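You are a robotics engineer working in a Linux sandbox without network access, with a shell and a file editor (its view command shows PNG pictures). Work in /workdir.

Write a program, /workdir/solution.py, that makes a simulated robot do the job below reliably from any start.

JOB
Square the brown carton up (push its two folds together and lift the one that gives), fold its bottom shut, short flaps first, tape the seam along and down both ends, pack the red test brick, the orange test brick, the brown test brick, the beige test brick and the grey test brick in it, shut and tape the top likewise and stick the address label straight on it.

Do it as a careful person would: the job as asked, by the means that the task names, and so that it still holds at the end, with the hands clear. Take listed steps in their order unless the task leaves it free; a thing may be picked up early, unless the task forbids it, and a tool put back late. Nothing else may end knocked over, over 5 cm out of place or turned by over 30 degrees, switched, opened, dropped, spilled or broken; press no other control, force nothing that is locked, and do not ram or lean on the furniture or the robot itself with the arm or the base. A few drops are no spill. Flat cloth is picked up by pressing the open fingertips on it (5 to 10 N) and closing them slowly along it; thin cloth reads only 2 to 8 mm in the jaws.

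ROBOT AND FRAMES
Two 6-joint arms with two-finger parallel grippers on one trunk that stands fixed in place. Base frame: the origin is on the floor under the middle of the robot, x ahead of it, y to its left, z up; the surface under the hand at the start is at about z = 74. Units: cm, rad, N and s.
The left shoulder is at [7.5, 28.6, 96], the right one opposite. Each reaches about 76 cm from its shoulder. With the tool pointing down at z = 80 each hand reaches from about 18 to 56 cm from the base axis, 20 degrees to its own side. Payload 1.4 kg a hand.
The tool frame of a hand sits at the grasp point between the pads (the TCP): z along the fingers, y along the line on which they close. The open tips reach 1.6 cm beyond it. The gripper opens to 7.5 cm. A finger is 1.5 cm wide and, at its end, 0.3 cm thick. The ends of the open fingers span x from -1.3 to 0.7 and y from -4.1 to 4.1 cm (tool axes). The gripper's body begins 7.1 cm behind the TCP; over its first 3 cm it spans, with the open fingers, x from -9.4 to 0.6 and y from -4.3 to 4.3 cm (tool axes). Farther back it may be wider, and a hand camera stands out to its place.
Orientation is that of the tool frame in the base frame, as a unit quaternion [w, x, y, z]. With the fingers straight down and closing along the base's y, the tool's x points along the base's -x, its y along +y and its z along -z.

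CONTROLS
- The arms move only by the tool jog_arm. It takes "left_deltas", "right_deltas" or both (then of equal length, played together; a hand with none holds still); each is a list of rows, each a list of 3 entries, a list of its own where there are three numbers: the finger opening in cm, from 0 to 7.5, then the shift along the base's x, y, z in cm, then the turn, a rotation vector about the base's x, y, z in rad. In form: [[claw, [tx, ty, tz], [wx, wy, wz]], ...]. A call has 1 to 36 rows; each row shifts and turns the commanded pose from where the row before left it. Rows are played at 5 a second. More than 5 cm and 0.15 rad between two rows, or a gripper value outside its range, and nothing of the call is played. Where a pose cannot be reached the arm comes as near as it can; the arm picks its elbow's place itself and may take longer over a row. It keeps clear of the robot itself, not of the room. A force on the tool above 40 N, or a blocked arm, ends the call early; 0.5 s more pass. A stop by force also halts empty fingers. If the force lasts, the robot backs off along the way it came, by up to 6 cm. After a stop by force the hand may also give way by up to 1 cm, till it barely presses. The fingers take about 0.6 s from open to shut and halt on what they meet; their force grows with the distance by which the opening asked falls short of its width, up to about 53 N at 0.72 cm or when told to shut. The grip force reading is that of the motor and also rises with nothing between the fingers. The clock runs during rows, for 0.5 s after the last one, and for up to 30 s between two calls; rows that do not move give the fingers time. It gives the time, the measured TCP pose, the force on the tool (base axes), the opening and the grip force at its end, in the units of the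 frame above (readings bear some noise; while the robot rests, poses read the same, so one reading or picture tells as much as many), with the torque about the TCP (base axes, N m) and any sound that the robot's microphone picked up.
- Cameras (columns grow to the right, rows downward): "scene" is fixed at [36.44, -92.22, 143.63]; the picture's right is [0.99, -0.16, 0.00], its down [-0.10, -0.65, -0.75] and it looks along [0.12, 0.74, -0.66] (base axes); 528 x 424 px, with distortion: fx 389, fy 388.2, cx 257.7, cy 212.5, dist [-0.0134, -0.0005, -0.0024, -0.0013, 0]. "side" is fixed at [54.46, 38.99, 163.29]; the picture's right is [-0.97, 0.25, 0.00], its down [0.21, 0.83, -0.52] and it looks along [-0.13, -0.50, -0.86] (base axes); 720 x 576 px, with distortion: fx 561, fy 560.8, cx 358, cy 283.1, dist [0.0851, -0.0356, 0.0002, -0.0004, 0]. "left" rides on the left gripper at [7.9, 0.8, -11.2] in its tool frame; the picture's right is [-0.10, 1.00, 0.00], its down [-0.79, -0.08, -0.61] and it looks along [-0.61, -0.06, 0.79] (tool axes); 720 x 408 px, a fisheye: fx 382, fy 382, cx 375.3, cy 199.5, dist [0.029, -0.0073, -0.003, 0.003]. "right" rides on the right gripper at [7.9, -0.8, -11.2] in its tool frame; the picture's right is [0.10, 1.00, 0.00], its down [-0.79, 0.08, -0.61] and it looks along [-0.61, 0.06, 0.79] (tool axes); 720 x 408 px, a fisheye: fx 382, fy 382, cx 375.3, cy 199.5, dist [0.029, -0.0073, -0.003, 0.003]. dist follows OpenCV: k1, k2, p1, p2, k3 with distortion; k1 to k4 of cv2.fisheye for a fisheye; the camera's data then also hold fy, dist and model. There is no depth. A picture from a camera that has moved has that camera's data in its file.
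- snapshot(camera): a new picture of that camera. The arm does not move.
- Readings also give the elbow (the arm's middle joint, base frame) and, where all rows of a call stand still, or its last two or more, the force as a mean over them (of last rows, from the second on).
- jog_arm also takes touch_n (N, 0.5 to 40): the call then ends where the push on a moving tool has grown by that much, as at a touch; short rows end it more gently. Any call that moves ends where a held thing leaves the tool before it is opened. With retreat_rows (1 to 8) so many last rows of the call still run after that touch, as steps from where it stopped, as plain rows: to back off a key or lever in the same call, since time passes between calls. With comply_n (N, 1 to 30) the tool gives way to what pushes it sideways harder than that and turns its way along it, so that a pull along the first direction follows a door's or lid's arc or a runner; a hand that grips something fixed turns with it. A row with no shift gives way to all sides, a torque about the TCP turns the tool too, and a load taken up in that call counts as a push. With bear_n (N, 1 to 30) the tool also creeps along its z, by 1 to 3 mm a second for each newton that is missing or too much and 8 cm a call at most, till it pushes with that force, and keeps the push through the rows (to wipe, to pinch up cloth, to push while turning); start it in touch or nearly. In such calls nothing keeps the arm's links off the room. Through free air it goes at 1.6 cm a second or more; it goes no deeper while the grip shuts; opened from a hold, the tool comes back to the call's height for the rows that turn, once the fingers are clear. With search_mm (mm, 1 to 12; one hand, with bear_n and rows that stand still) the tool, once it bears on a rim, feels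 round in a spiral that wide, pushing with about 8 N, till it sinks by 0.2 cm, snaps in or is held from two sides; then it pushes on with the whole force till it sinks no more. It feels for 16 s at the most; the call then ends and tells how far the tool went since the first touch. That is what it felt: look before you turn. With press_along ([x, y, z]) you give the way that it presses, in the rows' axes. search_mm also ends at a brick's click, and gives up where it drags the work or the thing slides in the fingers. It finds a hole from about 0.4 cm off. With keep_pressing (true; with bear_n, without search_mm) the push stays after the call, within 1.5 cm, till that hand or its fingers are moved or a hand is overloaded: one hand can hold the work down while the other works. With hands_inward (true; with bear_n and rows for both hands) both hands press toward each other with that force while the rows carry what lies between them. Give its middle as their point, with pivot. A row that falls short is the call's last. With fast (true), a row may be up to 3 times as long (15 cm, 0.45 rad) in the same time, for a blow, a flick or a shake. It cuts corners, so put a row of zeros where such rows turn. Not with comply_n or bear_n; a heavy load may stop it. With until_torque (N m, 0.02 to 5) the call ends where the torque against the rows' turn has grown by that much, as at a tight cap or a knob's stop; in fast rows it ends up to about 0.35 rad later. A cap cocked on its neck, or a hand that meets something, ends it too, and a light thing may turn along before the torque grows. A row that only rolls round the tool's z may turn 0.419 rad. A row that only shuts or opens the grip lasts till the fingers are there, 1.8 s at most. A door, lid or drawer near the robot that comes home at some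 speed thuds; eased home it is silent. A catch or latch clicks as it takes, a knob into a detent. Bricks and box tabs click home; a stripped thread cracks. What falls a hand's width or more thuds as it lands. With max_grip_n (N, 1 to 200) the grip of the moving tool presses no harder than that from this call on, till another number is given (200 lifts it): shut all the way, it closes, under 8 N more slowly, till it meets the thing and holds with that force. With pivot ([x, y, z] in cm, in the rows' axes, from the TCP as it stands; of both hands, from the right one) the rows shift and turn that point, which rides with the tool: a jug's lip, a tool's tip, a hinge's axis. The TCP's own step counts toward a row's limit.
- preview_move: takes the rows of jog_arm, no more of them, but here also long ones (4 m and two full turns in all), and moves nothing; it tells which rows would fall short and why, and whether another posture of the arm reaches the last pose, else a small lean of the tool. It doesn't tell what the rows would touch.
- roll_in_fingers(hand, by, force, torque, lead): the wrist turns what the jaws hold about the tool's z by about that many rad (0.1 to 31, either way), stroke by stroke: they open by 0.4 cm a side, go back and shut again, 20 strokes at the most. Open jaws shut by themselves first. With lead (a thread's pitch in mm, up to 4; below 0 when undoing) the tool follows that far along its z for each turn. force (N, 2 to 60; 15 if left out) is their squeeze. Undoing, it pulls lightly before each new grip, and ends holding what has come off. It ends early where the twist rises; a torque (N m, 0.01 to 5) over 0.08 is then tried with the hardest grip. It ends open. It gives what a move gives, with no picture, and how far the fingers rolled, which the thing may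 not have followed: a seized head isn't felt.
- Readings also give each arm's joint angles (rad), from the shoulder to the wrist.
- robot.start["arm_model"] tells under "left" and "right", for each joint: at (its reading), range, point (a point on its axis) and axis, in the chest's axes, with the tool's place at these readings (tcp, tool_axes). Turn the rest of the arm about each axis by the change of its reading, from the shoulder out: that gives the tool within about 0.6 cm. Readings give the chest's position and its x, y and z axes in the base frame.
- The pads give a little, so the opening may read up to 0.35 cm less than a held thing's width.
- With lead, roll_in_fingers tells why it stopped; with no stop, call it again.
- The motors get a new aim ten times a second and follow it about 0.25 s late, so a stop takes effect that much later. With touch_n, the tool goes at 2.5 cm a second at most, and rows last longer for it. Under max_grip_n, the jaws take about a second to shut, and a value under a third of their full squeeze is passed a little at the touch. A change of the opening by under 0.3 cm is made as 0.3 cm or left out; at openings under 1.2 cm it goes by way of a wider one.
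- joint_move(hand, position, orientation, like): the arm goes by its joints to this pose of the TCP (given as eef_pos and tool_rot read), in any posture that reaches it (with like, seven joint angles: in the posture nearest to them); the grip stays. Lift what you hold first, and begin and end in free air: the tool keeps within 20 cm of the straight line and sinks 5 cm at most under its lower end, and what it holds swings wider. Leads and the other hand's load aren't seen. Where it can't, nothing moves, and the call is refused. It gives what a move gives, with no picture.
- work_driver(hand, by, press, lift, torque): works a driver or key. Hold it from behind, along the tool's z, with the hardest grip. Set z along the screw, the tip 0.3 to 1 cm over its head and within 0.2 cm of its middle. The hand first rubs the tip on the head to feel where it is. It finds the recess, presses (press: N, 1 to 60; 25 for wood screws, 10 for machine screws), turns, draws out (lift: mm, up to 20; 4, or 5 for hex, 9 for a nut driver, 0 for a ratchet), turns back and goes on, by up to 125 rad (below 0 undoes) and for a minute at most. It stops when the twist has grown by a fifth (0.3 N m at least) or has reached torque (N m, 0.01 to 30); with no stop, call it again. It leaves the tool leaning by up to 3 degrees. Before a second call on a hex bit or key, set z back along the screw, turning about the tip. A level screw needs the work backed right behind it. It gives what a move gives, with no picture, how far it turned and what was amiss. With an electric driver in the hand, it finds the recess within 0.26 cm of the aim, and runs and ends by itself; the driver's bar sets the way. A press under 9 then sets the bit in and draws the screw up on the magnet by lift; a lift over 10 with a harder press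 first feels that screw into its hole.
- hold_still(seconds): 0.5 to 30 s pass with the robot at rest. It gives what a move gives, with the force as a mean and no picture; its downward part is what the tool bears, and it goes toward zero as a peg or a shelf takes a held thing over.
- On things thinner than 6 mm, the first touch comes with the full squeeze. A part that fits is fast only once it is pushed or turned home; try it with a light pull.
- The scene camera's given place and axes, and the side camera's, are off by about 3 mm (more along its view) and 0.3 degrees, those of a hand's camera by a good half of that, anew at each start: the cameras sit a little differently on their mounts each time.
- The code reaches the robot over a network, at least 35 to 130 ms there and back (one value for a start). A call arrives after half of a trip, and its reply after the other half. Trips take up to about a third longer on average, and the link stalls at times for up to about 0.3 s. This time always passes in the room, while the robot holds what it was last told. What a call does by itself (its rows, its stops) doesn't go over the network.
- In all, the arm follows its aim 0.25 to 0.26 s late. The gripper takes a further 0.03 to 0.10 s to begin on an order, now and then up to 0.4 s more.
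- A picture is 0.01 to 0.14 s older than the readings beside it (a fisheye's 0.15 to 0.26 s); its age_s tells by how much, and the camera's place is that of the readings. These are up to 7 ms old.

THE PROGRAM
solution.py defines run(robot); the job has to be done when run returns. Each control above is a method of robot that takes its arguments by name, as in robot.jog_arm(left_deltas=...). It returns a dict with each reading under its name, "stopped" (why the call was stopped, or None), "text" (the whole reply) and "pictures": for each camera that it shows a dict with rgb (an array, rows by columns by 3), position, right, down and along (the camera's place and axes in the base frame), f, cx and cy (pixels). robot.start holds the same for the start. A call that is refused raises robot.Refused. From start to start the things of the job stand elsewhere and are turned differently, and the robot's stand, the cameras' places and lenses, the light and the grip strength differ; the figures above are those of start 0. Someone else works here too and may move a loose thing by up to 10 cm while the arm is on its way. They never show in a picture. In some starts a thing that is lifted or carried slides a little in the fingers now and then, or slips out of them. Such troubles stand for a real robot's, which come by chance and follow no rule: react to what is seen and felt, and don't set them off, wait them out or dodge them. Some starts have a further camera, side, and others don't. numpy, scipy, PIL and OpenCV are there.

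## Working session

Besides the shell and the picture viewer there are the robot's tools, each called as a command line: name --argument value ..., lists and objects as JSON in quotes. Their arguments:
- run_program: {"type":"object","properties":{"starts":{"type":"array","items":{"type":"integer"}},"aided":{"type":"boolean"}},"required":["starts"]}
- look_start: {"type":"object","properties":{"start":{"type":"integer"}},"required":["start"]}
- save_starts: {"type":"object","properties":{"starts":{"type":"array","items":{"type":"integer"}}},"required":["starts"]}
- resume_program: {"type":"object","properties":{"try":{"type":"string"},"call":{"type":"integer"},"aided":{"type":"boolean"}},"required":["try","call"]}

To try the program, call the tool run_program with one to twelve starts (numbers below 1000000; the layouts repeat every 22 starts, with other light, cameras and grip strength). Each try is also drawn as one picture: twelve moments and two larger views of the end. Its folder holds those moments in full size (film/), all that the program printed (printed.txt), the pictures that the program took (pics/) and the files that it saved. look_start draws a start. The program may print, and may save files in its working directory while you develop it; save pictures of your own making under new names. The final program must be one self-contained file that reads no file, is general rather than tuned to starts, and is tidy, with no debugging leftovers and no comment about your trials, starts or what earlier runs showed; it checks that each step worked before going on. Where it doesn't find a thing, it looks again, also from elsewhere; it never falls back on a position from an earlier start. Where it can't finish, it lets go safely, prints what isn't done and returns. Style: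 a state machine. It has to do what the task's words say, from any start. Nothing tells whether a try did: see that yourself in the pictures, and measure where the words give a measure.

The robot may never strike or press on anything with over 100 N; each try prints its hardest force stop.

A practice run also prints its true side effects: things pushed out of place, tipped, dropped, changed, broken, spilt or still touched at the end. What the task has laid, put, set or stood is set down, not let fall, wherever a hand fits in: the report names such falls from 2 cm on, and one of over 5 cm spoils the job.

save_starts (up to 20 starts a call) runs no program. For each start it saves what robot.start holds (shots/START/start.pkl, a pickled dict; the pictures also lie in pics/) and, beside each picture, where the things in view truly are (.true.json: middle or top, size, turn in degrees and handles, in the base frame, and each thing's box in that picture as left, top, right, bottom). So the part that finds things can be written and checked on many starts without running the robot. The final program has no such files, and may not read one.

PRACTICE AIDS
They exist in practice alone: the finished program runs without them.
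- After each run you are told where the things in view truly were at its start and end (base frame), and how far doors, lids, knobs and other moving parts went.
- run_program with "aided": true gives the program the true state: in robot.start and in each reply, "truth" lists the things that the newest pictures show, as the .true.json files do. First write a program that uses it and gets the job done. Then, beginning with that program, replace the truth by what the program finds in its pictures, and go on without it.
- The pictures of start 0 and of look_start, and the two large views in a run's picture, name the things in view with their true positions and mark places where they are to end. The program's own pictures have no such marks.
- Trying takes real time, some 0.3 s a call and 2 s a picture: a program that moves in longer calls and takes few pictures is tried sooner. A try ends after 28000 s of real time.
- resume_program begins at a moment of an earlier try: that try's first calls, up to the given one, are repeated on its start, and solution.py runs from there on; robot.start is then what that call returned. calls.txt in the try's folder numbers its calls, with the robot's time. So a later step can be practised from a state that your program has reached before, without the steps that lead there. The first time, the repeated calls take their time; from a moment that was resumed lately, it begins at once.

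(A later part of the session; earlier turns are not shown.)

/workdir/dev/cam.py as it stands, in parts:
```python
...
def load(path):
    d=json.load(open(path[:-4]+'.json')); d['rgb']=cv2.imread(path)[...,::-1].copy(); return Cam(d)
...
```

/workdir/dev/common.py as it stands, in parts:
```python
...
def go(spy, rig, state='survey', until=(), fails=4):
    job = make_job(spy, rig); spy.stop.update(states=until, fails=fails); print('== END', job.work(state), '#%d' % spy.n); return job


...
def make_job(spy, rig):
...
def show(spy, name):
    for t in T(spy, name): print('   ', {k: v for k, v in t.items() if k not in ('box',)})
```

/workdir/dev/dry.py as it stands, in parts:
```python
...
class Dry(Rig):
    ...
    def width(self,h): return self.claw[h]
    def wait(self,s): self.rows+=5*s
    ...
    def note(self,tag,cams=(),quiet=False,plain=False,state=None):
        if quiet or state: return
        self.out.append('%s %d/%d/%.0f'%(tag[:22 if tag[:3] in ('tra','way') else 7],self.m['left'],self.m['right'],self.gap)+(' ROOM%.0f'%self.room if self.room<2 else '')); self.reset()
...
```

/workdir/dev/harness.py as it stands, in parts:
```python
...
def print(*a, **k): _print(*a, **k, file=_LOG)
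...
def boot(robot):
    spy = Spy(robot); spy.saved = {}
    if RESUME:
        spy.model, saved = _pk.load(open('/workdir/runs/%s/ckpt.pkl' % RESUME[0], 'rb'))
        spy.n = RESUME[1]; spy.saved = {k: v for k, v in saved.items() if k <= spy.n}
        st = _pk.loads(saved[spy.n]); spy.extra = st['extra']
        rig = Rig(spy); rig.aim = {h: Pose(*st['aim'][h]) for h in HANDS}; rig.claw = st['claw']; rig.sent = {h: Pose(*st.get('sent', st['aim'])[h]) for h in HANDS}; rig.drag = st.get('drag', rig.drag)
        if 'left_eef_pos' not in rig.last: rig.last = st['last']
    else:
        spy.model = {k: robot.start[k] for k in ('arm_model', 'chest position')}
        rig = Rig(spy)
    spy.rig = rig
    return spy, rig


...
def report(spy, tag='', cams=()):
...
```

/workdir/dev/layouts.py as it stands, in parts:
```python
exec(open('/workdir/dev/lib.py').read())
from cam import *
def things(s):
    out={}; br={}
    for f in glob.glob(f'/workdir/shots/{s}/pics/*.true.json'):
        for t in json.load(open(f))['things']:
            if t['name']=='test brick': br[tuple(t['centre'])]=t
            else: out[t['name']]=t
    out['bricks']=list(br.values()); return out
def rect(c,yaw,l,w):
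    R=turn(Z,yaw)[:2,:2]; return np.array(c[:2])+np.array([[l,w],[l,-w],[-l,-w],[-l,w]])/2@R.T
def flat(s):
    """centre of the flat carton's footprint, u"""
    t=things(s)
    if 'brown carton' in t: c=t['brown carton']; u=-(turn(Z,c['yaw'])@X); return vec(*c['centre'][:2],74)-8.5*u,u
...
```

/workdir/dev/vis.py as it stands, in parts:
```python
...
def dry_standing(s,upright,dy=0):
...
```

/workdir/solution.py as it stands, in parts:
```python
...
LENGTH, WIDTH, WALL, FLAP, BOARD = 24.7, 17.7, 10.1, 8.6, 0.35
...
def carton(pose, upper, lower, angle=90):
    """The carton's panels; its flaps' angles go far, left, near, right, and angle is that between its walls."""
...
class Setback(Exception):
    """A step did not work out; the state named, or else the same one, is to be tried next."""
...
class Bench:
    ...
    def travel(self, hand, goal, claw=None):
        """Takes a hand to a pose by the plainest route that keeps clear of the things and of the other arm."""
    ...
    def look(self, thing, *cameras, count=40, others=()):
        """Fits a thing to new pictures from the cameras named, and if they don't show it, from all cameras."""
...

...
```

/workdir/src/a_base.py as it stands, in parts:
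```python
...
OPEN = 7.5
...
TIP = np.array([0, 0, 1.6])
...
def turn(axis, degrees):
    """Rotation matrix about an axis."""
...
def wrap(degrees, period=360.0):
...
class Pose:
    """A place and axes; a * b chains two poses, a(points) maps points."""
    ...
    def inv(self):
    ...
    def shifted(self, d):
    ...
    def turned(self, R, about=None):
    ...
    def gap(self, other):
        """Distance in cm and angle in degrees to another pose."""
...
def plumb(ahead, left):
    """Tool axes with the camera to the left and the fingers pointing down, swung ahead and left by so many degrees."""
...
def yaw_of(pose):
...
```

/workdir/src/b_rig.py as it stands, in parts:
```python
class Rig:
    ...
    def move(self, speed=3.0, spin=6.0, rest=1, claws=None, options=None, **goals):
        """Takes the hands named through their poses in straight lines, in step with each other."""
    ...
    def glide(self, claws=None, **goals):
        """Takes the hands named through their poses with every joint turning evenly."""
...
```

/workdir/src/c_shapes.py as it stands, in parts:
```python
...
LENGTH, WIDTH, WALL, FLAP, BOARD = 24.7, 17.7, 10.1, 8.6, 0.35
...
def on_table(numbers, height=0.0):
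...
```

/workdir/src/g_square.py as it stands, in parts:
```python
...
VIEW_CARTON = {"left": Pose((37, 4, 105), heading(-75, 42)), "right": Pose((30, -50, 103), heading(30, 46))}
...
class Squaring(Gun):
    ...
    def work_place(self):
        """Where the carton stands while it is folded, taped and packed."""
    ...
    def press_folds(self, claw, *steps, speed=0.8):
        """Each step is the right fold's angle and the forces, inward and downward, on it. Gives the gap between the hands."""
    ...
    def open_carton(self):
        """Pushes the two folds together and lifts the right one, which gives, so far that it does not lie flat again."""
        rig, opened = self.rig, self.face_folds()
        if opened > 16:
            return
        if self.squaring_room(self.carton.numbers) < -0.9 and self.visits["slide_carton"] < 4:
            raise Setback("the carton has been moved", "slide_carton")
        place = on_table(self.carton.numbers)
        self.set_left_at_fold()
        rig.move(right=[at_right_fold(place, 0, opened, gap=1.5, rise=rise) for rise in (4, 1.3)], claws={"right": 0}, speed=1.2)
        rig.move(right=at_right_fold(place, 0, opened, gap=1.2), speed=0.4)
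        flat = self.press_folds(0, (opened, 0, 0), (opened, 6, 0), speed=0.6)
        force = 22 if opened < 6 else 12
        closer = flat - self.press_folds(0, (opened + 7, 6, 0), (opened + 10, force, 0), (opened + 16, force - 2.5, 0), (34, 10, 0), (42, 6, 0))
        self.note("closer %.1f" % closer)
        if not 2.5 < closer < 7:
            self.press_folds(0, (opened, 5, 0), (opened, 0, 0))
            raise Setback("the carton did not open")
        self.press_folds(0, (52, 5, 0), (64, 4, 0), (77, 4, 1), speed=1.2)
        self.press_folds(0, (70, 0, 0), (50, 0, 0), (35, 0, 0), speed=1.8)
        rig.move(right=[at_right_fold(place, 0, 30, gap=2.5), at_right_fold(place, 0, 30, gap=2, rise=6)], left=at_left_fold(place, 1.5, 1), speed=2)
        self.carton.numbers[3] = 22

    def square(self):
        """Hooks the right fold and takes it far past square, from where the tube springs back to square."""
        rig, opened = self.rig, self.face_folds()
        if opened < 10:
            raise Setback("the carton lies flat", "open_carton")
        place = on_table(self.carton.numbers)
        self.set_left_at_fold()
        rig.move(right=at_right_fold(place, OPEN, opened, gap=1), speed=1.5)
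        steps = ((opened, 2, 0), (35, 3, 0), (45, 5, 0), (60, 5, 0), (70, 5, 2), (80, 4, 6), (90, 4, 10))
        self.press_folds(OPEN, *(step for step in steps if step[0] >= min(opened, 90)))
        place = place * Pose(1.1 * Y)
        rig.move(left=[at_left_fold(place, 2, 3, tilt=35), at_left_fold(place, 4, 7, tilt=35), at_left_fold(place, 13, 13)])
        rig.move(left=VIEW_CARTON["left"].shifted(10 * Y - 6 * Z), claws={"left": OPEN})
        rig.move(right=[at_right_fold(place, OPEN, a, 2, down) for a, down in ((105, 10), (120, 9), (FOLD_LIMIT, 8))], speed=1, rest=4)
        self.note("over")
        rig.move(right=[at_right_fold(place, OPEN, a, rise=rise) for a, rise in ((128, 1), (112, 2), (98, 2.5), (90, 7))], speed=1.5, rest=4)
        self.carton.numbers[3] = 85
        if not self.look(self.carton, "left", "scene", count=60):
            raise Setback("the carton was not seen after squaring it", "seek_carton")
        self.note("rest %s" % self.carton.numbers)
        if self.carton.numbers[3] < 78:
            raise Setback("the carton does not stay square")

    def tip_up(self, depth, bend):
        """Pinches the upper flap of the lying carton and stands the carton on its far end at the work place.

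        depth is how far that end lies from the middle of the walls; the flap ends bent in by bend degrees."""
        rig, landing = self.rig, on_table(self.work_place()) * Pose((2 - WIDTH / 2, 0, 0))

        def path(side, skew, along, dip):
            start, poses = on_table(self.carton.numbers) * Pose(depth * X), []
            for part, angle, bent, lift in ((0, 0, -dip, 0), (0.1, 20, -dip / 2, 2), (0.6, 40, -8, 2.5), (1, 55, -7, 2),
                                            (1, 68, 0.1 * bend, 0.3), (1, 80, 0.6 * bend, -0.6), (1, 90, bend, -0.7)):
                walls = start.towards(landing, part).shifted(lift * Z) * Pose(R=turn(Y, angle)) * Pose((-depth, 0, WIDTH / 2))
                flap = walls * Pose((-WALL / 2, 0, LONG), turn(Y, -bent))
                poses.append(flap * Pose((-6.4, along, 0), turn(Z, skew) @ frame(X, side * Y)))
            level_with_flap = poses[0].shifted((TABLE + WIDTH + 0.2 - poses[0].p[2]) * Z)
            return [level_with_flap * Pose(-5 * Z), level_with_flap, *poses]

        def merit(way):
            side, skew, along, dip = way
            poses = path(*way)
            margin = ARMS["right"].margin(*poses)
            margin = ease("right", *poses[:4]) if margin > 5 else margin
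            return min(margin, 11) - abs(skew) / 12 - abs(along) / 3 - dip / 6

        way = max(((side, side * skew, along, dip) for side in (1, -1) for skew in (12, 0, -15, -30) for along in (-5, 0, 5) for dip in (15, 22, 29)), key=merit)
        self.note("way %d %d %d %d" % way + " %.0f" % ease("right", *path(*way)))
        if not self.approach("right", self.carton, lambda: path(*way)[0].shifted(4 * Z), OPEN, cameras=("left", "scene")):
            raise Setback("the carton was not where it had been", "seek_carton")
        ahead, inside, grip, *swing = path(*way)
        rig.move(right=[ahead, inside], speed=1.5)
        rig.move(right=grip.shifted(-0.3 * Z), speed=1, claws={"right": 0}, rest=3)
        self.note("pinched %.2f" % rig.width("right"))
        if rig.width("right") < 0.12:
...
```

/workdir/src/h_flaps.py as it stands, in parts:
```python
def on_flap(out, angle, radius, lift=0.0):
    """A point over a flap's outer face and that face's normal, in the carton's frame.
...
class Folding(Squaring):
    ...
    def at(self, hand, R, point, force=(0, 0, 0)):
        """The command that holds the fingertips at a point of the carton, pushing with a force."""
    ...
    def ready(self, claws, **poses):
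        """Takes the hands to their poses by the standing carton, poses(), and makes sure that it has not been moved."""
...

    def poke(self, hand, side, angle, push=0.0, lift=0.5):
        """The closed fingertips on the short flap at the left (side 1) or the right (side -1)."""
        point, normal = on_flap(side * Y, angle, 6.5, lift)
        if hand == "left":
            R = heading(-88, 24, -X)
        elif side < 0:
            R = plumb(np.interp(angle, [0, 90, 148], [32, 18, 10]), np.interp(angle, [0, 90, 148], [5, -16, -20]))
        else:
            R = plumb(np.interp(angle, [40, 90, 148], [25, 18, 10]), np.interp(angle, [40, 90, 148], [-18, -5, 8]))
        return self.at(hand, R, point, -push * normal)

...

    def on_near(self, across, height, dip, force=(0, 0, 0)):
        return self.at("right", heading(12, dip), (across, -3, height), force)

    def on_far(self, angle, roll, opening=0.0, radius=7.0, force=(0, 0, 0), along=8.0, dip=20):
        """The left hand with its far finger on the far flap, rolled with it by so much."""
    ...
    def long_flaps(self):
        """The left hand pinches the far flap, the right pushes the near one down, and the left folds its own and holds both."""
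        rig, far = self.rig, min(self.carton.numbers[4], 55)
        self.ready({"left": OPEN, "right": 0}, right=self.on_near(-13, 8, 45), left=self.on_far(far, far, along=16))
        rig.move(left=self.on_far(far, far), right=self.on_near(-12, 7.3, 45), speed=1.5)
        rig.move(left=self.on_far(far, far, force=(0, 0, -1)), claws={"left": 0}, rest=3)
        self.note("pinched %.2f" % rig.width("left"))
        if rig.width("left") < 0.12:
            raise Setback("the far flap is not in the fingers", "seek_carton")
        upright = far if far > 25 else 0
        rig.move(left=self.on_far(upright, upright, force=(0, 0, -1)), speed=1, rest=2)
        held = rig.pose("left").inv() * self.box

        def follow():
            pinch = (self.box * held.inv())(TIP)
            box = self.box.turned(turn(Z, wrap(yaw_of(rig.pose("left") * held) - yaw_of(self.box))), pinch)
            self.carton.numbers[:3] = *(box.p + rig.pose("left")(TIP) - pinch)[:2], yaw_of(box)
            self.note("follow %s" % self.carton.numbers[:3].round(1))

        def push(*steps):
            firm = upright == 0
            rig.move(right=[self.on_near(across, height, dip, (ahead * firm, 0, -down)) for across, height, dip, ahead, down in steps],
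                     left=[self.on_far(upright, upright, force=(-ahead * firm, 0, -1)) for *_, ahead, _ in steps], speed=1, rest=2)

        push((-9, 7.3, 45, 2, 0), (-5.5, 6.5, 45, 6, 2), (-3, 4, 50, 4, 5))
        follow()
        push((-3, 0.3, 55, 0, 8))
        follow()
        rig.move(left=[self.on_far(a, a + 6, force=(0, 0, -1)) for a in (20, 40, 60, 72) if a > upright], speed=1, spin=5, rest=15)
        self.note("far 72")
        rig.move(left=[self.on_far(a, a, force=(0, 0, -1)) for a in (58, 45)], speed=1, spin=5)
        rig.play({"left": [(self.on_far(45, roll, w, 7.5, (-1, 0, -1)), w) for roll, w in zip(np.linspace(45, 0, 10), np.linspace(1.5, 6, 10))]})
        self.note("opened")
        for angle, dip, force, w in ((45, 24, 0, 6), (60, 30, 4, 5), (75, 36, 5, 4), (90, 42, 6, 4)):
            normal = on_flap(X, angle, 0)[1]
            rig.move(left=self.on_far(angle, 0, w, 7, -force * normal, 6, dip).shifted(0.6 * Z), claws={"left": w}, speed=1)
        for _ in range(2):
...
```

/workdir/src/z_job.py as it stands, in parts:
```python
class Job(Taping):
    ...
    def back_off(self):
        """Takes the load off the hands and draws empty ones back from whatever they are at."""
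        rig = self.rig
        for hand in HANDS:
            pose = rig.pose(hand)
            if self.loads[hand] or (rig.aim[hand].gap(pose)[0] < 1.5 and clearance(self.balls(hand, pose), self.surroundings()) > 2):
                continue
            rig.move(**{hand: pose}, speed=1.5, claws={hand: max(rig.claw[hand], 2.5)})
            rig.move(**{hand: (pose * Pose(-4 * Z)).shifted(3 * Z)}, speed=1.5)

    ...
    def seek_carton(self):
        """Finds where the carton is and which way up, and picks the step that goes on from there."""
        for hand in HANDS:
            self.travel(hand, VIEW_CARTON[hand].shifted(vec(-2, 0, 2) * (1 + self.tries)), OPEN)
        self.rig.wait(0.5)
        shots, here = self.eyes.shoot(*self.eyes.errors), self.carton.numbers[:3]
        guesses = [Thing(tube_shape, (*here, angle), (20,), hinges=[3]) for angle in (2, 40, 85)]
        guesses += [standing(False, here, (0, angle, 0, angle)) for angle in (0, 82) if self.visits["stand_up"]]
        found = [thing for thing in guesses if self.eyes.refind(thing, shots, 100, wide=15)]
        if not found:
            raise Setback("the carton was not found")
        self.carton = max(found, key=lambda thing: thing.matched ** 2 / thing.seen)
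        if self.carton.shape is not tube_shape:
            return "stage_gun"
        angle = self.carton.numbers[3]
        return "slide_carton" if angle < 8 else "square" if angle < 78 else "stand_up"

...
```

```bash
cd /workdir && cat > tmp/t22.py <<'E'
import pickle,sys
m,s=pickle.load(open('runs/%s/ckpt.pkl'%sys.argv[1],'rb'))
for n in map(int,sys.argv[2:]):
    l=pickle.loads(s[n])['last']
    print(n,[t[:420] for t in l['text'].split('\n') if not t.startswith(('left_','chest','right_g','right_m','right_t','right_elbow','time'))])
E
python3 tmp/t22.py 059_start90 79 80; grep -c . runs/059_start90/calls.txt; sed -n '78,82p' runs/059_start90/calls.txt | cut -c1-200
```

```text
79 ['right_eef_pos: [36.77, -24.66, 106.0]', 'right_wrist_force: [-2.5, -0.4, -3.2]', 'right_joint angles: [0.394, -0.297, 0.0, 1.913, 1.016, 1.724, -1.604]', "right joints allow a turn about the tool's z of: [3.84, -0.349]"]
80 ['right_eef_pos: [46.68, -19.26, 102.14]', 'right_wrist_force: [-4.2, -3.5, 23.6]', 'right_joint angles: [0.429, 0.354, 0.0, 1.307, 1.258, 1.744, -1.635]', "right joints allow a turn about the tool's z of: [3.84, -0.349]"]
138
78 179.5 s jog_arm
79 184.0 s jog_arm
80 188.4 s jog_arm
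81 190.8 s jog_arm
82 192.2 s jog_arm
```

```bash
cd /workdir && cp -r src tmp/src_ctx9 && python3 - <<'E'
import re
h=open('dev/harness.py').read()
h=h.replace("""    if RESUME:
        spy.model""","""    global RESUME
    if isinstance(RESUME, list):
        def miss(r):
            last = _pk.loads(_pk.load(open('/workdir/runs/%s/ckpt.pkl' % r[0], 'rb'))[1][r[1]])['last']
            return sum(np.abs(np.array(last[k]) - robot.start[k]).sum() for k in ('left_eef_pos', 'right_eef_pos', 'time'))
        RESUME = min(RESUME, key=miss) if robot.start['time'] > 0 else None
    spy.which = RESUME
    if RESUME:
        spy.model""")
open('dev/harness.py','w').write(h)
open('dev/x','w').write('''#!/bin/bash
# usage: dev/x [try call]... < experiment source
cd /workdir; mkdir -p exps; n=$(ls exps | wc -l); cat > exps/e$n.py
R="["; while [ -n "$1" ]; do R="$R(\\"$1\\", $2), "; shift 2; done; R="$R]"
(cat src/a_base.py src/b_rig.py $(ls src/[c-z]_*.py) dev/harness.py $(ls dev/common.py 2>/dev/null) exps/e$n.py; echo; echo "RESUME = $R") > solution.py; python3 -m py_compile solution.py && echo built e$n
''')
s=open('src/h_flaps.py').read()
a=s.index('    def poke(self'); b=s.index('    def on_near(')
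s=s[:a]+'''    def pinch_far_flap(self, bend, right):
        """Pinches the far long flap from its left end, which holds the carton, and bends it to an angle.

        Meanwhile the right hand goes to its pose, right(). From here on the carton is taken to be square to its far wall."""
        rig, (x, y, yaw, angle, far) = self.rig, self.carton.numbers[:5]
        far = min(far, 55)
        self.ready({"left": OPEN, "right": 0}, right=right(), left=self.on_far(far, far, along=17))
        skew = turn(Z, self.carton.numbers[3]) @ -Y - X
        self.carton.numbers[:2] = self.box((17 * skew[0], 8.5 * skew[1], 0))[:2]
        self.carton.numbers[3] = 90
        rig.move(left=[self.on_far(far, far, along=15), self.on_far(far, far)], speed=1.5)
        rig.move(left=self.on_far(far, far, force=(0, 0, -1)), claws={"left": 0}, rest=3)
        self.note("pinched %.2f" % rig.width("left"))
        self.check_pinch()
        rig.move(left=self.on_far(bend, bend, force=(0, 0, -1)), speed=1, rest=2)
        self.pinch = rig.pose("left").inv() * self.box

    def check_pinch(self):
        if self.rig.width("left") < 0.12:
            raise Setback("the far flap is not in the fingers", "seek_carton")

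    def follow_pinch(self):
        """Moves the carton's place along with the left hand, which gives way to the right one's pushes."""
        hand = self.rig.pose("left")
        pinch = (self.box * self.pinch.inv())(TIP)
        box = self.box.turned(turn(Z, wrap(yaw_of(hand * self.pinch) - yaw_of(self.box))), pinch)
        self.carton.numbers[:3] = *(box.p + hand(TIP) - pinch)[:2], yaw_of(box)
        self.note("follow %s" % self.carton.numbers[:3].round(1))

    def poke(self, side, angle, push=0.0, lift=0.5):
        """The closed right fingertips on the short flap at the left (side 1) or the right (side -1)."""
        point, normal = on_flap(side * Y, angle, np.interp(angle, (0, 50), (7.2, 6.5)), lift)
        ahead, left = ((28, 18, 10), (-26, -5, 8)) if side > 0 else ((32, 18, 10), (5, -16, -20))
        return self.at("right", plumb(np.interp(angle, (0, 90, 148), ahead), np.interp(angle, (0, 90, 148), left)), point, -push * normal)

    def short_flaps(self):
        """While the left hand holds the carton, the right folds each short flap far past shut, so that it stays down."""
        rig, deepest = self.rig, 132 if self.upright else 147
        start = {side: min(self.carton.numbers[index], 45) for side, index in ((1, 5), (-1, 7))}

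        def above(side):
            pose = self.poke(side, start[side], lift=6)
            return pose.shifted((self.box.p[2] + FLAP + 2 - pose(TIP)[2]) * Z)

        self.pinch_far_flap(-12, lambda: above(1))
        for side in (1, -1):
            rig.glide(right=above(side))
            rig.move(right=self.poke(side, start[side], lift=6), speed=1.5)
            sweep = [self.poke(side, angle, 3 + (angle > 15)) for angle in (0, 20, 45, 70, 90, 110, 125, deepest) if angle >= start[side] - 10]
            if not rig.move(right=sweep, speed=1):
                raise Setback("the hand was stopped at a short flap", "seek_carton")
            rig.wait(8)
            self.note("over %d" % side)
            rig.move(right=[self.poke(side, angle) for angle in (120, 90, 65)], speed=1.5)
            rig.move(right=rig.aim["right"].shifted(8 * Z))
            self.check_pinch()
        rig.move(left=self.on_far(0, 0, force=(0, 0, -1)), speed=1, rest=2)
        self.carton.numbers[4:] = 0, 82, self.carton.numbers[6], 82
        self.travel("right", VIEW_CARTON["right"], OPEN)
        rig.wait(0.5)
        if not self.look(self.carton, "scene", "right", count=80) or self.carton.numbers[[5, 7]].min() < 65:
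            raise Setback("the short flaps do not stay down", "seek_carton")
        self.pinch = rig.pose("left").inv() * self.box

'''+s[b:]
a=s.index('        rig, far = self.rig, min(self.carton.numbers[4], 55)\n        self.ready({"left": OPEN, "right": 0}, right=self.on_near'); b=s.index('        def push(*steps)')
s=s[:a]+'''        rig = self.rig
        self.travel("right", self.on_near(-13, 8, 45), 0)
        rig.move(right=self.on_near(-12, 7.3, 45), speed=1.5)

'''+s[b:]
s=s.replace('''            firm = upright == 0
''','').replace('(ahead * firm, 0, -down)','(ahead, 0, -down)').replace('self.on_far(upright, upright, force=(-ahead * firm, 0, -1))','self.on_far(0, 0, force=(-ahead, 0, -1))').replace('        follow()\n','        self.follow_pinch()\n').replace(' if a > upright]',']')
s=s.replace('''rig, (x, y, yaw, angle, far) = self.rig, self.carton.numbers[:5]
        far = min(far, 55)''','rig, far = self.rig, min(self.carton.numbers[4], 55)')
open('src/h_flaps.py','w').write(s)
g=open('src/g_square.py').read()
g=g.replace('self.carton.numbers[3] < 78','self.carton.numbers[3] < 74')
open('src/g_square.py','w').write(g)
z=open('src/z_job.py').read().replace('angle < 78','angle < 74'); open('src/z_job.py','w').write(z)
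E
cat dev/dry.py | head -60; cat tmp/t13.py
```

```text
exec(open('/workdir/dev/lib.py').read())
def bdist(a,b): return (np.linalg.norm(a[:,None,:3]-b[None,:,:3],axis=2)-a[:,None,3]-b[None,:,3]).min()
class Dry(Rig):
    """Plays paths on paper: least joint margin and hand-hand gap per note."""
    def __init__(self,left=None,right=None):
        self.aim={'left':left or Pose((40,22,102),heading(-60,30)),'right':right or Pose((33,-48,103),heading(0,45))}; self.claw={h:0 for h in HANDS}; self.reset(); self.last={'text':'','stopped':None}; self.rows=0
    def reset(self): self.m={h:99 for h in HANDS}; self.gap=99; self.room=99
    job=None
    def pose(self,h): return self.aim[h]
    def width(self,h): return self.claw[h]
    def wait(self,s): self.rows+=5*s
    def settle(self,**k): pass
    def play(self,paths,**o):
        n=max(len(p) for p in paths.values()); paths=self.even({h:list(p)+[p[-1]]*(n-len(p)) for h,p in paths.items()}); n=max(len(p) for p in paths.values()); self.rows+=n+3
        for i in range(n):
            for h,p in paths.items(): self.aim[h],self.claw[h]=p[i]; self.m[h]=min(self.m[h],ARMS[h].margin(p[i][0]))
            if i%2==0 or i==n-1:
                b=[arm_balls(h,self.aim[h],self.claw[h]) for h in HANDS]; self.gap=min(self.gap,bdist(*b))
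                if self.job: self.room=min(self.room,clearance(np.vstack(b),self.job.obstacles()+ROOM[1:]))
        return True
    def note(self,tag,cams=(),quiet=False,plain=False,state=None):
        if quiet or state: return
        self.out.append('%s %d/%d/%.0f'%(tag[:22 if tag[:3] in ('tra','way') else 7],self.m['left'],self.m['right'],self.gap)+(' ROOM%.0f'%self.room if self.room<2 else '')); self.reset()
    out=[]
def dry(**k):
    r=Dry(**k); r.out=[]; j=Job.__new__(Job); j.rig=r; j.note=r.note; j.loads={h:[] for h in HANDS}; j.gun_grip=None; j.upright=False; j.tries=0; j.visits=Counter(); j.failures=Counter(); return j,r
exec(open('/workdir/dev/vis.py').read())
for s,u in ((4,0),(5,0),(4,1),(5,1),(6,1),(13,1)):
    j,r=dry_standing(s,u); j.long_flaps(); r.out.clear(); j.fit_gun=lambda: j.note('fit'); r.force=lambda h:np.zeros(3); j.tape(); j.note('end')
    print(s,u,'|'.join(r.out))
```

```bash
cd /workdir && sed -n '25,60p' dev/vis.py | cut -c1-260 | grep -A12 "def dry_standing"; cat > tmp/t13.py <<'E'
exec(open('/workdir/dev/vis.py').read())
for s,u in ((4,0),(5,0),(4,1),(5,1)):
    j,r=dry_standing(s,u); r.width=lambda h:0.27 if h=='left' else 2.2; j.carton.numbers[3]=90 if u else 77; j.carton.numbers[4:]=0; j.short_flaps(); j.long_flaps(); j.note('end')
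    print(s,u,'|'.join(r.out))
E
python3 tmp/t13.py
```

```text
4 0 travel left 1.4 via 0 99/8/6|pinched 49/99/2|over 1 62/15/5|over -1 99/1/8|follow  63/3/11|follow  66/44/12|far 72 34/99/9|opened 37/99/8|pressed 35/99/5|end 99/9/11
5 0 travel left 1.4 via 0 99/10/10|pinched 47/99/2|over 1 39/26/5|over -1 99/-29/8|follow  42/3/11|follow  48/38/11|far 72 41/99/9|opened 45/99/8|pressed -14/99/5|end 99/4/11
4 1 travel left 1.4 via 1 99/9/5|pinched 7/99/2|over 1 61/11/5|over -1 99/22/8|follow  62/9/11|follow  64/40/12|far 72 18/99/9|opened 21/99/8|pressed 54/99/5|end 99/9/11
5 1 travel left 1.4 via 0 99/10/12|pinched 49/99/2|over 1 63/22/5|over -1 99/4/8|follow  64/9/11|follow  67/45/12|far 72 28/99/9|opened 31/99/8|pressed 28/99/5|end 99/9/11
```

```bash
cd /workdir && python3 - <<'E'
s=open('src/h_flaps.py').read()
a=s.index('    def pinch_far_flap(self'); b=s.index('        skew = turn(Z')
s=s[:a]+'''    def pinch_far_flap(self, bend):
        """Pinches the far long flap from its left end, which holds the carton, and bends it to an angle.

        From here on the carton is taken to be square to its far wall."""
        rig, far = self.rig, min(self.carton.numbers[4], 55)
        self.ready({"left": OPEN, "right": OPEN}, right=VIEW_CARTON["right"], left=self.on_far(far, far, along=17))
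'''+s[b:]
a=s.index('        start = {side:'); b=s.index('            if not rig.move(right=sweep')
s=s[:a]+'''        self.pinch_far_flap(-12)
        for side, index in ((1, 5), (-1, 7)):
            start = min(self.carton.numbers[index], 45)
            self.travel("right", self.poke(side, start, lift=5), 0)
            sweep = [self.poke(side, angle, 3 + (angle > 15)) for angle in (0, 20, 45, 70, 90, 110, 125, deepest) if angle >= start - 10]
'''+s[b:]
s=s.replace('''            self.check_pinch()
        rig.move(left=self.on_far(0, 0, force=(0, 0, -1)), speed=1, rest=2)
        self.carton.numbers[4:] = 0, 82, self.carton.numbers[6], 82
''','''            self.check_pinch()
            self.carton.numbers[index] = 82
        rig.move(left=self.on_far(0, 0, force=(0, 0, -1)), speed=1, rest=2)
        self.carton.numbers[4] = 0
''').replace('''        self.pinch = rig.pose("left").inv() * self.box

    def check_pinch''','''        self.carton.numbers[4] = bend
        self.pinch = rig.pose("left").inv() * self.box

    def check_pinch''').replace("rig.move(right=rig.aim[\"right\"].shifted(8 * Z))","rig.move(right=rig.aim[\"right\"].shifted(5 * Z))")
open('src/h_flaps.py','w').write(s)
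E
python3 tmp/t13.py
```

```text
4 0 pinched 49/9/31|over 1 62/6/7|over -1 99/7/8|follow  63/9/11|follow  66/44/12|far 72 34/99/9|opened 37/99/8|pressed 35/99/5|end 99/9/11
5 0 pinched 47/9/26|over 1 39/9/6|over -1 99/2/8|follow  42/8/11|follow  48/38/11|far 72 41/99/9|opened 45/99/8|pressed -14/99/5|end 99/4/11
4 1 pinched 49/9/33|over 1 61/10/6|over -1 99/19/8|follow  62/9/11|follow  64/40/12|far 72 18/99/9|opened 21/99/8|pressed 54/99/5|end 99/9/11
5 1 pinched 49/9/28|over 1 63/10/6|over -1 99/15/8|follow  64/9/11|follow  67/45/12|far 72 28/99/9|opened 31/99/8|pressed 28/99/5|end 99/9/11
```

```bash
cd /workdir && dev/x 059_start107 106 059_start90 80 059_start110 56 <<'E'
def experiment(spy, rig):
    if spy.which[0].endswith('107'):
        return go(spy, rig, 'short_flaps', fails=1)
    job = make_job(spy, rig); spy.verbose = True
    if spy.which[0].endswith('90'):
        report(spy, 'jam', ['scene', 'side', 'left']); show(spy, 'brown carton')
        for t in spy.truth['things'] if isinstance(spy.truth, dict) else spy.truth: print(t['name'], t.get('centre'), t.get('now'))
        print(rig.aim['right'].p, rig.pose('right').p, rig.aim['right'].gap(rig.pose('right')))
        return
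    job.press_folds(0, (9, 6, 0))
    for f in (12, 15, 17, 18.5, 20, 21):
        job.press_folds(0, (12, f, 0)); report(spy, 'force %s' % f, ['scene'])
E
```

```text
built e59
```

resume_program --try "059_start90" --call 80 --aided true

```text
start 90: the program ran to its end; ended at 189 s after 3 calls; force stops 0; side effects: carton back bottom is still touched; carton left bottom is still touched; picture: runs/060_start90/film.png
truly, at the start (base frame, cm): brown carton middle [39.5, -18.5, 74.2], turned -87.0 degrees; test brick middle [43.3, 2.9, 75.6], turned 3.0 degrees; brown carton inside top [35.0, -18.7, 82.8], turned -87.0 degrees; test brick middle [38.9, 29.4, 75.6], turned -157.0 degrees; test brick middle [34.8, 11.8, 75.6], turned 168.0 degrees; test brick middle [41.8, 20.4, 75.6], turned -12.0 degrees; test brick middle [48.8, 12.8, 75.6], turned -180.0 degrees; address label middle [60.8, 5.7, 81.5], turned -71.0 degrees; brown carton left bottom flap middle [30.3, -15.5, 74.9], turned to 0.0 degrees (shut 90.0, open 0.0); brown carton left wall middle [39.3, -15.0, 74.9], turned to 2.0 degrees (shut 90.0, open 0.0); brown carton front bottom flap middle [30.1, -19.0, 74.2], turned to 0.0 degrees (shut 90.0, open 0.0); brown carton left top flap middle [48.3, -14.4, 74.9], turned to 0.0 degrees (shut 90.0, open 0.0); brown carton front top flap middle [48.9, -17.9, 74.2], turned to 0.0 degrees (shut 90.0, open 0.0); brown carton back bottom flap middle [31.1, -36.0, 75.2], turned to 0.0 degrees (shut 90.0, open 0.0); brown carton back wall middle [40.5, -35.4, 75.2], turned to 178.0 degrees (shut 90.0, open 0.0); label feeder middle [63.2, 6.5, 77.7], turned -71.0 degrees
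truly, at the end (base frame, cm): brown carton middle [36.5, -29.1, 87.0], turned -58.0 degrees; test brick middle [43.3, 2.9, 75.6], turned 3.0 degrees; brown carton inside top [42.4, -25.2, 93.6], turned -58.0 degrees; test brick middle [38.9, 29.4, 75.6], turned -157.0 degrees; test brick middle [34.8, 11.8, 75.6], turned 168.0 degrees; test brick middle [41.8, 20.4, 75.6], turned -12.0 degrees; test brick middle [48.8, 12.8, 75.6], turned -180.0 degrees; address label middle [60.8, 5.7, 81.5], turned -71.0 degrees; brown carton back bottom flap middle [50.7, -25.5, 100.8], turned to -7.3 degrees (shut 90.0, open 0.0); brown carton left bottom flap middle [36.0, -17.5, 97.6], turned to -0.2 degrees (shut 90.0, open 0.0); brown carton back wall middle [52.6, -24.7, 91.6], turned to 106.6 degrees (shut 90.0, open 0.0); brown carton left wall middle [38.2, -16.5, 88.9], turned to 73.4 degrees (shut 90.0, open 0.0); brown carton front bottom flap middle [34.2, -30.2, 96.0], turned to 1.0 degrees (shut 90.0, open 0.0); brown carton right bottom flap middle [48.6, -38.4, 98.3], turned to -0.0 degrees (shut 90.0, open 0.0); brown carton back top flap middle [54.9, -23.6, 82.6], turned to 0.0 degrees (shut 90.0, open 0.0); brown carton right wall middle [50.9, -37.3, 89.7], turned to 73.4 degrees (shut 90.0, open 0.0)
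truly, parts that move: brown carton left bottom flap turns from 90 (shut) to 0 (open) degrees: 0 at the start, -0.2 to 0 on the way, -0.2 at the end; brown carton left wall turns from 90 (shut) to 0 (open) degrees: 2 at the start, 2 to 135 on the way, 73.4 at the end; brown carton front bottom flap turns from 90 (shut) to 0 (open) degrees: 0 at the start, 0 to 1.3 on the way, 1 at the end; brown carton left top flap turns from 90 (shut) to 0 (open) degrees: 0 at the start, -0.8 to 0 on the way, -0.8 at the end; brown carton front top flap turns from 90 (shut) to 0 (open) degrees: 0 at the start, 0 to 10.7 on the way, 10.7 at the end; brown carton back bottom flap turns from 90 (shut) to 0 (open) degrees: 0 at the start, -8.6 to 0 on the way, -7.3 at the end; brown carton back wall turns from 90 (shut) to 0 (open) degrees: 178 at the start, 45 to 178 on the way, 106.6 at the end; brown carton back top flap turns from 90 (shut) to 0 (open) degrees: 0 at the start, 0 to 0 on the way, 0 at the end
```

resume_program --try "059_start110" --call 56 --aided true

```text
start 110: the program ran to its end; ended at 129 s after 4 calls; force stops 0; side effects: none; picture: runs/061_start110/film.png
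truly, at the start (base frame, cm): brown carton middle [46.6, -28.2, 74.2], turned -61.0 degrees; test brick middle [32.8, -7.7, 75.6], turned -122.0 degrees; brown carton inside top [42.7, -30.3, 82.8], turned -61.0 degrees; test brick middle [44.5, -3.2, 75.6], turned -171.0 degrees; test brick middle [46.0, 20.8, 75.6], turned 151.0 degrees; test brick middle [36.4, 11.6, 75.6], turned -100.0 degrees; test brick middle [45.9, 7.2, 75.6], turned -55.0 degrees; address label middle [58.7, -6.2, 81.5], turned -91.0 degrees; brown carton left bottom flap middle [37.0, -29.4, 74.9], turned to 0.0 degrees (shut 90.0, open 0.0); brown carton left wall middle [44.9, -25.1, 74.9], turned to 2.0 degrees (shut 90.0, open 0.0); brown carton front bottom flap middle [38.3, -32.7, 74.2], turned to 0.0 degrees (shut 90.0, open 0.0); brown carton left top flap middle [52.8, -20.8, 74.9], turned to 0.0 degrees (shut 90.0, open 0.0); brown carton front top flap middle [54.8, -23.7, 74.2], turned to 0.0 degrees (shut 90.0, open 0.0); label feeder middle [61.3, -6.2, 77.7], turned -91.0 degrees; brown carton back bottom flap middle [46.5, -47.6, 75.2], turned to 0.0 degrees (shut 90.0, open 0.0); brown carton back wall middle [54.7, -43.1, 75.2], turned to 178.0 degrees (shut 90.0, open 0.0)
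truly, at the end (base frame, cm): brown carton middle [42.0, -30.3, 74.2], turned -60.0 degrees; test brick middle [32.8, -7.7, 75.6], turned -122.0 degrees; brown carton inside top [38.2, -32.5, 82.8], turned -60.0 degrees; test brick middle [44.5, -3.2, 75.6], turned -171.0 degrees; test brick middle [46.0, 20.8, 75.6], turned 151.0 degrees; test brick middle [36.4, 11.6, 75.6], turned -100.0 degrees; test brick middle [45.9, 7.2, 75.6], turned -55.0 degrees; address label middle [58.7, -6.2, 81.5], turned -91.0 degrees; brown carton left wall middle [40.3, -27.2, 74.9], turned to 2.0 degrees (shut 90.0, open 0.0); brown carton right wall middle [52.2, -48.1, 74.5], turned to 2.0 degrees (shut 90.0, open 0.0); brown carton left bottom flap middle [32.5, -31.7, 74.9], turned to 0.0 degrees (shut 90.0, open 0.0); brown carton right bottom flap middle [44.3, -52.6, 74.5], turned to 0.0 degrees (shut 90.0, open 0.0); brown carton back wall middle [50.4, -45.1, 75.2], turned to 178.0 degrees (shut 90.0, open 0.0); brown carton left top flap middle [48.1, -22.8, 74.9], turned to 0.0 degrees (shut 90.0, open 0.0); brown carton back bottom flap middle [42.3, -49.7, 75.1], turned to 0.1 degrees (shut 90.0, open 0.0); brown carton front bottom flap middle [33.9, -34.9, 74.2], turned to 0.0 degrees (shut 90.0, open 0.0)
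truly, parts that move: brown carton left bottom flap turns from 90 (shut) to 0 (open) degrees: 0 at the start, 0 to 0 on the way, 0 at the end; brown carton left wall turns from 90 (shut) to 0 (open) degrees: 2 at the start, 2 to 2 on the way, 2 at the end; brown carton front bottom flap turns from 90 (shut) to 0 (open) degrees: 0 at the start, 0 to 0.1 on the way, 0 at the end; brown carton left top flap turns from 90 (shut) to 0 (open) degrees: 0 at the start, 0 to 0 on the way, 0 at the end; brown carton front top flap turns from 90 (shut) to 0 (open) degrees: 0 at the start, 0 to 0 on the way, -0 at the end; brown carton back bottom flap turns from 90 (shut) to 0 (open) degrees: 0 at the start, 0 to 0.1 on the way, 0.1 at the end; brown carton back wall turns from 90 (shut) to 0 (open) degrees: 178 at the start, 178 to 178 on the way, 178 at the end; brown carton right bottom flap turns from 90 (shut) to 0 (open) degrees: -0 at the start, -0 to -0 on the way, 0 at the end
```

resume_program --try "059_start107" --call 106 --aided true

```text
start 107: the program ran to its end; ended at 245 s after 11 calls; force stops 0; side effects: none; picture: runs/062_start107/film.png
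truly, at the start (base frame, cm): brown carton middle [52.3, -23.2, 74.2], turned -95.0 degrees; test brick middle [42.8, -0.4, 75.6], turned -4.0 degrees; brown carton inside top [47.8, -22.9, 82.8], turned -95.0 degrees; test brick middle [51.2, 7.9, 75.6], turned 32.0 degrees; test brick middle [52.5, -2.6, 75.6], turned 93.0 degrees; test brick middle [42.9, 23.7, 75.6], turned -92.0 degrees; test brick middle [55.6, 21.6, 75.6], turned -159.0 degrees; address label middle [66.7, -1.0, 81.5], turned -80.0 degrees; brown carton left bottom flap middle [43.6, -19.0, 74.9], turned to 0.0 degrees (shut 90.0, open 0.0); brown carton front bottom flap middle [42.9, -22.4, 74.2], turned to 0.0 degrees (shut 90.0, open 0.0); brown carton left wall middle [52.6, -19.7, 74.9], turned to 2.0 degrees (shut 90.0, open 0.0); brown carton back bottom flap middle [41.4, -39.3, 75.2], turned to 0.0 degrees (shut 90.0, open 0.0); brown carton right bottom flap middle [41.5, -42.9, 74.5], turned to -0.0 degrees (shut 90.0, open 0.0); brown carton left top flap middle [61.5, -20.5, 74.9], turned to 0.0 degrees (shut 90.0, open 0.0); label feeder middle [69.3, -0.5, 77.7], turned -80.0 degrees; brown carton back wall middle [50.8, -40.2, 75.2], turned to 178.0 degrees (shut 90.0, open 0.0)
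truly, at the end (base frame, cm): brown carton middle [40.2, -33.3, 87.6], turned -66.0 degrees; test brick middle [42.8, -0.4, 75.6], turned -4.0 degrees; brown carton inside top [48.1, -29.7, 92.1], turned -66.0 degrees; test brick middle [51.2, 7.9, 75.6], turned 32.0 degrees; test brick middle [52.5, -2.6, 75.6], turned 93.0 degrees; test brick middle [42.9, 23.7, 75.6], turned -92.0 degrees; test brick middle [55.6, 21.6, 75.6], turned -159.0 degrees; address label middle [66.7, -1.0, 81.5], turned -80.0 degrees; brown carton left bottom flap middle [43.8, -20.6, 96.6], turned to 1.4 degrees (shut 90.0, open 0.0); brown carton left wall middle [43.8, -20.5, 87.6], turned to 76.6 degrees (shut 90.0, open 0.0); brown carton back bottom flap middle [57.0, -30.0, 97.0], turned to 4.0 degrees (shut 90.0, open 0.0); brown carton front bottom flap middle [40.3, -33.2, 97.0], turned to 1.0 degrees (shut 90.0, open 0.0); brown carton back wall middle [57.2, -29.9, 87.6], turned to 103.4 degrees (shut 90.0, open 0.0); brown carton right bottom flap middle [53.7, -42.8, 96.6], turned to -1.5 degrees (shut 90.0, open 0.0); brown carton left top flap middle [43.8, -20.5, 78.7], turned to 0.0 degrees (shut 90.0, open 0.0); brown carton right wall middle [53.7, -42.7, 87.6], turned to 76.6 degrees (shut 90.0, open 0.0)
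truly, parts that move: brown carton left bottom flap turns from 90 (shut) to 0 (open) degrees: 0 at the start, 0 to 1.4 on the way, 1.4 at the end; brown carton front bottom flap turns from 90 (shut) to 0 (open) degrees: 0 at the start, 0 to 1.3 on the way, 1 at the end; brown carton left wall turns from 90 (shut) to 0 (open) degrees: 2 at the start, 2 to 98.8 on the way, 76.6 at the end; brown carton back bottom flap turns from 90 (shut) to 0 (open) degrees: 0 at the start, -12.8 to 16.5 on the way, 4 at the end; brown carton right bottom flap turns from 90 (shut) to 0 (open) degrees: -0 at the start, -1.5 to -0 on the way, -1.5 at the end; brown carton left top flap turns from 90 (shut) to 0 (open) degrees: 0 at the start, 0 to 0 on the way, 0 at the end; brown carton back wall turns from 90 (shut) to 0 (open) degrees: 178 at the start, 45 to 178 on the way, 103.4 at the end; brown carton right wall turns from 90 (shut) to 0 (open) degrees: 2 at the start, 2 to 135 on the way, 76.6 at the end
```

```bash
cd /workdir && dev/ol 060_start90 200 | grep -v "^brown\|^test\|^label\|^addr" ; cat runs/061_start110/log.txt | cut -c1-330; dev/ol 062_start107 220; ls runs/060_start90/pics
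```

```text
   TRUE jam kbf -7; lw 73; carton [36.5, -29.1, 87.0] yaw -58.0 tilt 74
    {'name': 'brown carton', 'centre': [36.5, -29.1, 87.0], 'size': [24.0, 10.1, 0.4], 'yaw': -58.0, 'tilt': 74, 'foot_top_z': [81.7, 92.2]}
[ 50.04 -17.39  98.15] [ 46.79 -19.05 102.12] (np.float64(5.389514001983532), 4.163249984117083)
#57 t124 jog l p[ 34.7 -19.7  75.9] F[-5.  9. 11.] w0.00 | r p[ 54.9 -56.6  76.8] F[ 4. -6. -3.] w0.00 
   TRUE #57 th 9 carton [42.1, -30.3, 74.4] yaw -60.0 tilt 1
#58 t127 jog l p[ 34.8 -19.8  76. ] F[-4.  8. 10.] w0.00 | r p[ 54.8 -56.3  78.1] F[ 4. -9. -1.] w0.00 
   TRUE #58 th 12 carton [42.0, -30.3, 74.8] yaw -60.0 tilt 3
   TRUE force 12 carton [42.0, -30.3, 74.8] yaw -60.0 tilt 3
#60 t129 jog l p[ 34.6 -19.4  76. ] F[-4.  6.  9.] w0.00 | r p[ 55.6 -57.4  78.6] F[ 1. -9.  1.] w0.00 stops so far: 1 // stopped in row 5 (right hand): the arm was blocked (hand on something outside); the commanded pose is now the measured one
CRASH Traceback (most recent call last):
  File "solution.py", line 1711, in run
    experiment(spy, rig)
  File "solution.py", line 1810, in experiment
    job.press_folds(0, (12, f, 0)); report(spy, 'force %s' % f, ['scene'])
  File "solution.py", line 1222, in press_folds
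    raise Setback("the hands were stopped at the folds")
<run_path>.Setback: the hands were stopped at the folds

== short_flaps t229 from #106 real 230
   look [(111, 'scene'), (112, 'right'), (113, 'left')] (False,) True 407/430 [ 45.8 -26.1  28.1  77.8   4.7   3.3   0.8  -4.1] moved [ 0.1  0.2 -0.1]
   TRUE #115 pinched 0.00 kbf 4; lw 77; carton [40.2, -33.3, 87.6] yaw -66.0 tilt 90
short_flaps: the far flap is not in the fingers
== END seek_carton #117
103_scene.json
103_scene.png
104_side.json
104_side.png
105_left.json
105_left.png
```

```bash
cd /workdir && python3 - <<'E'
s=open('src/h_flaps.py').read()
a=s.index('    def pinch_far_flap(self'); b=s.index('    def check_pinch')
s=s[:a]+'''    def pinch_far_flap(self, bend):
        """Pinches the far long flap from above, which holds the carton, and bends it to an angle.

        From here on the carton is taken to be square to its far wall."""
        rig, far = self.rig, min(self.carton.numbers[4], 55)
        self.ready({"left": 5, "right": OPEN}, right=VIEW_CARTON["right"], left=self.on_far(far, far, radius=12, along=9))
        skew = turn(Z, self.carton.numbers[3]) @ -Y - X
        self.carton.numbers[:2] = self.box((17 * skew[0], 8.5 * skew[1], 0))[:2]
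        self.carton.numbers[3], far = 90, min(self.carton.numbers[4], 55)
        rig.move(left=[self.on_far(far, far, radius=radius, along=7.5, dip=22) for radius in (10.5, 6.9)], speed=1)
        rig.move(left=self.on_far(far, far, radius=6.9, force=(0, 0, -1), along=7.5, dip=22), claws={"left": 0}, rest=3)
        self.note("pinched %.2f" % rig.width("left"))
        self.check_pinch()
        rig.move(left=self.on_far(bend, bend, radius=6.9, force=(0, 0, -1), along=7.5, dip=22), speed=1, rest=2)
        self.carton.numbers[4] = bend

'''+s[b:]
s=s.replace('self.pinch_far_flap(-12)','self.pinch_far_flap(-14)')
s=s.replace('''        rig.move(left=self.on_far(0, 0, force=(0, 0, -1)), speed=1, rest=2)
        self.carton.numbers[4] = 0
''','''        rig.move(left=self.on_far(2, 2, radius=6.9, force=(0, 0, -1), along=7.5, dip=22), speed=1)
        rig.move(left=self.on_far(0, 0), claws={"left": 4}, rest=3)
        self.carton.numbers[4] = 0
''').replace('''            raise Setback("the short flaps do not stay down", "seek_carton")
        self.pinch = rig.pose("left").inv() * self.box
''','''            raise Setback("the short flaps do not stay down", "seek_carton")
''').replace('''        self.travel("right", self.on_near(-13, 8, 45), 0)
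''','''        rig.move(left=self.on_far(0, 0), speed=1)
        rig.move(left=self.on_far(0, 0, force=(0, 0, -1)), claws={"left": 0}, rest=3)
        self.check_pinch()
        self.pinch = rig.pose("left").inv() * self.box
        self.travel("right", self.on_near(-13, 8, 45), 0)
''')
open('src/h_flaps.py','w').write(s)
g=open('src/g_square.py').read()
g=g.replace('''        rig, landing = self.rig, on_table(self.work_place()) * Pose((2 - WIDTH / 2, 0, 0))

        def path(side, skew, along, dip):
            start, poses = on_table(self.carton.numbers) * Pose(depth * X), []
''','''        rig, landing = self.rig, on_table(self.work_place()) * Pose((2 - WIDTH / 2, 0, 0))

        def path(side, skew, along, dip):
            shear = -8.5 * math.cos(math.radians(self.carton.numbers[3]))
            start, poses = on_table(self.carton.numbers) * Pose((depth, shear, 0)), []
''').replace('Pose((-6.4, along, 0), turn(Z, skew)','Pose((-6.4, along + shear, 0), turn(Z, skew)')
g=g.replace('''((side, side * skew, along, dip) for side in (1, -1) for skew in (12, 0, -15, -30) for along in (-5, 0, 5) for dip in (15, 22, 29))''','''((side, side * skew, side * along, dip) for side in (1, -1) for skew in (12, 0, -15, -30) for along in (-2, 1.5, 5) for dip in (15, 22, 29))''')
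g=g.replace('''        force = 22 if opened < 6 else 12
        closer = flat - self.press_folds(0, (opened + 7, 6, 0), (opened + 10, force, 0), (opened + 16, force - 2.5, 0), (34, 10, 0), (42, 6, 0))
''','''        force = 23 if opened < 6 else 12
        self.press_folds(0, (opened + 7, 6, 0), (opened + 8, 9, 0))
        closer = flat - self.press_folds(0, (opened + 10, force, 0), (opened + 13, force, 0), (opened + 16, force - 3, 0), (34, 10, 0), (42, 6, 0), speed=1.5)
''')
open('src/g_square.py','w').write(g)
E
python3 tmp/t13.py; cat tmp/t10.py; python3 tmp/t10.py 2>&1 | grep -o "^[0-9]*\|way[^|]*" | paste -sd' ' | fold -w 200
```

```text
4 0 pinched 49/9/31|over 1 56/6/8|over -1 99/7/8|follow  59/9/10|follow  66/44/12|far 72 34/99/9|opened 37/99/8|pressed 35/99/5|end 99/9/11
5 0 pinched 21/9/26|over 1 26/9/6|over -1 99/2/8|follow  30/8/10|follow  48/38/11|far 72 41/99/9|opened 45/99/8|pressed -14/99/5|end 99/4/11
4 1 pinched 49/9/33|over 1 60/10/7|over -1 99/19/9|follow  62/9/10|follow  64/40/12|far 72 18/99/9|opened 21/99/8|pressed 54/99/5|end 99/9/11
5 1 pinched 49/9/28|over 1 57/10/7|over -1 99/15/9|follow  59/9/10|follow  67/45/12|far 72 28/99/9|opened 31/99/8|pressed 28/99/5|end 99/9/11
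exec(open('/workdir/dev/vis.py').read())
for s in (0,2,5,12,15,16,17,20):
    t0=time.time(); j,r=dry_job(s,left=VIEWS[-1][0],right=VIEWS[-1][1]); n=j.note; j.note=lambda t,c=(),quiet=False: n(t,quiet=quiet) if not t.startswith(('th','closer','rest','route','pinched','insp')) else None
    r.width=lambda h:1; c0=j.carton.numbers.copy(); j.visits['slide_carton']=9
    j.clear_gun(); j.note('gun'); j.slide_carton()
    try: j.open_carton()
    except Setback as e: j.carton.numbers[3]=27; j.back_off()
    j.note('open'); j.square(); j.stand_up(); j.stage_gun(); j.note('end')
    print(s,c0.round(),j.work_place()[1],j.gun.numbers[:2],'|'.join(r.out),'%.0fs'%(time.time()-t0))
0 way 1 0 -2 15 11 99/21/34 2 way -1 -12 2 29 9 99/41/31 5 way 1 0 -2 29 10 99/35/38 12 way 1 0 -2 29 11 99/38/35 15 way -1 -12 2 29 10 99/41/29 16 way 1 0 -2 15 14 99/28/38 17 way 1 12 1 22 9 99/36/2
5 20 way 1 12 1 29 9 99/40/20
```

```bash
cd /workdir; stat -c '%y %n' runs/06[012]*/log.txt runs/06[012]*/film.png | cut -c12-19,36-; dev/x <<'E'
def experiment(spy, rig): go(spy, rig, fails=2)
E
```

```text
07:07:22 runs/060_start90/log.txt
07:11:07 runs/061_start110/log.txt
07:16:07 runs/062_start107/log.txt
00:00:00 runs/060_start90/film.png
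00:00:00 runs/061_start110/film.png
00:00:00 runs/062_start107/film.png
built e60
```

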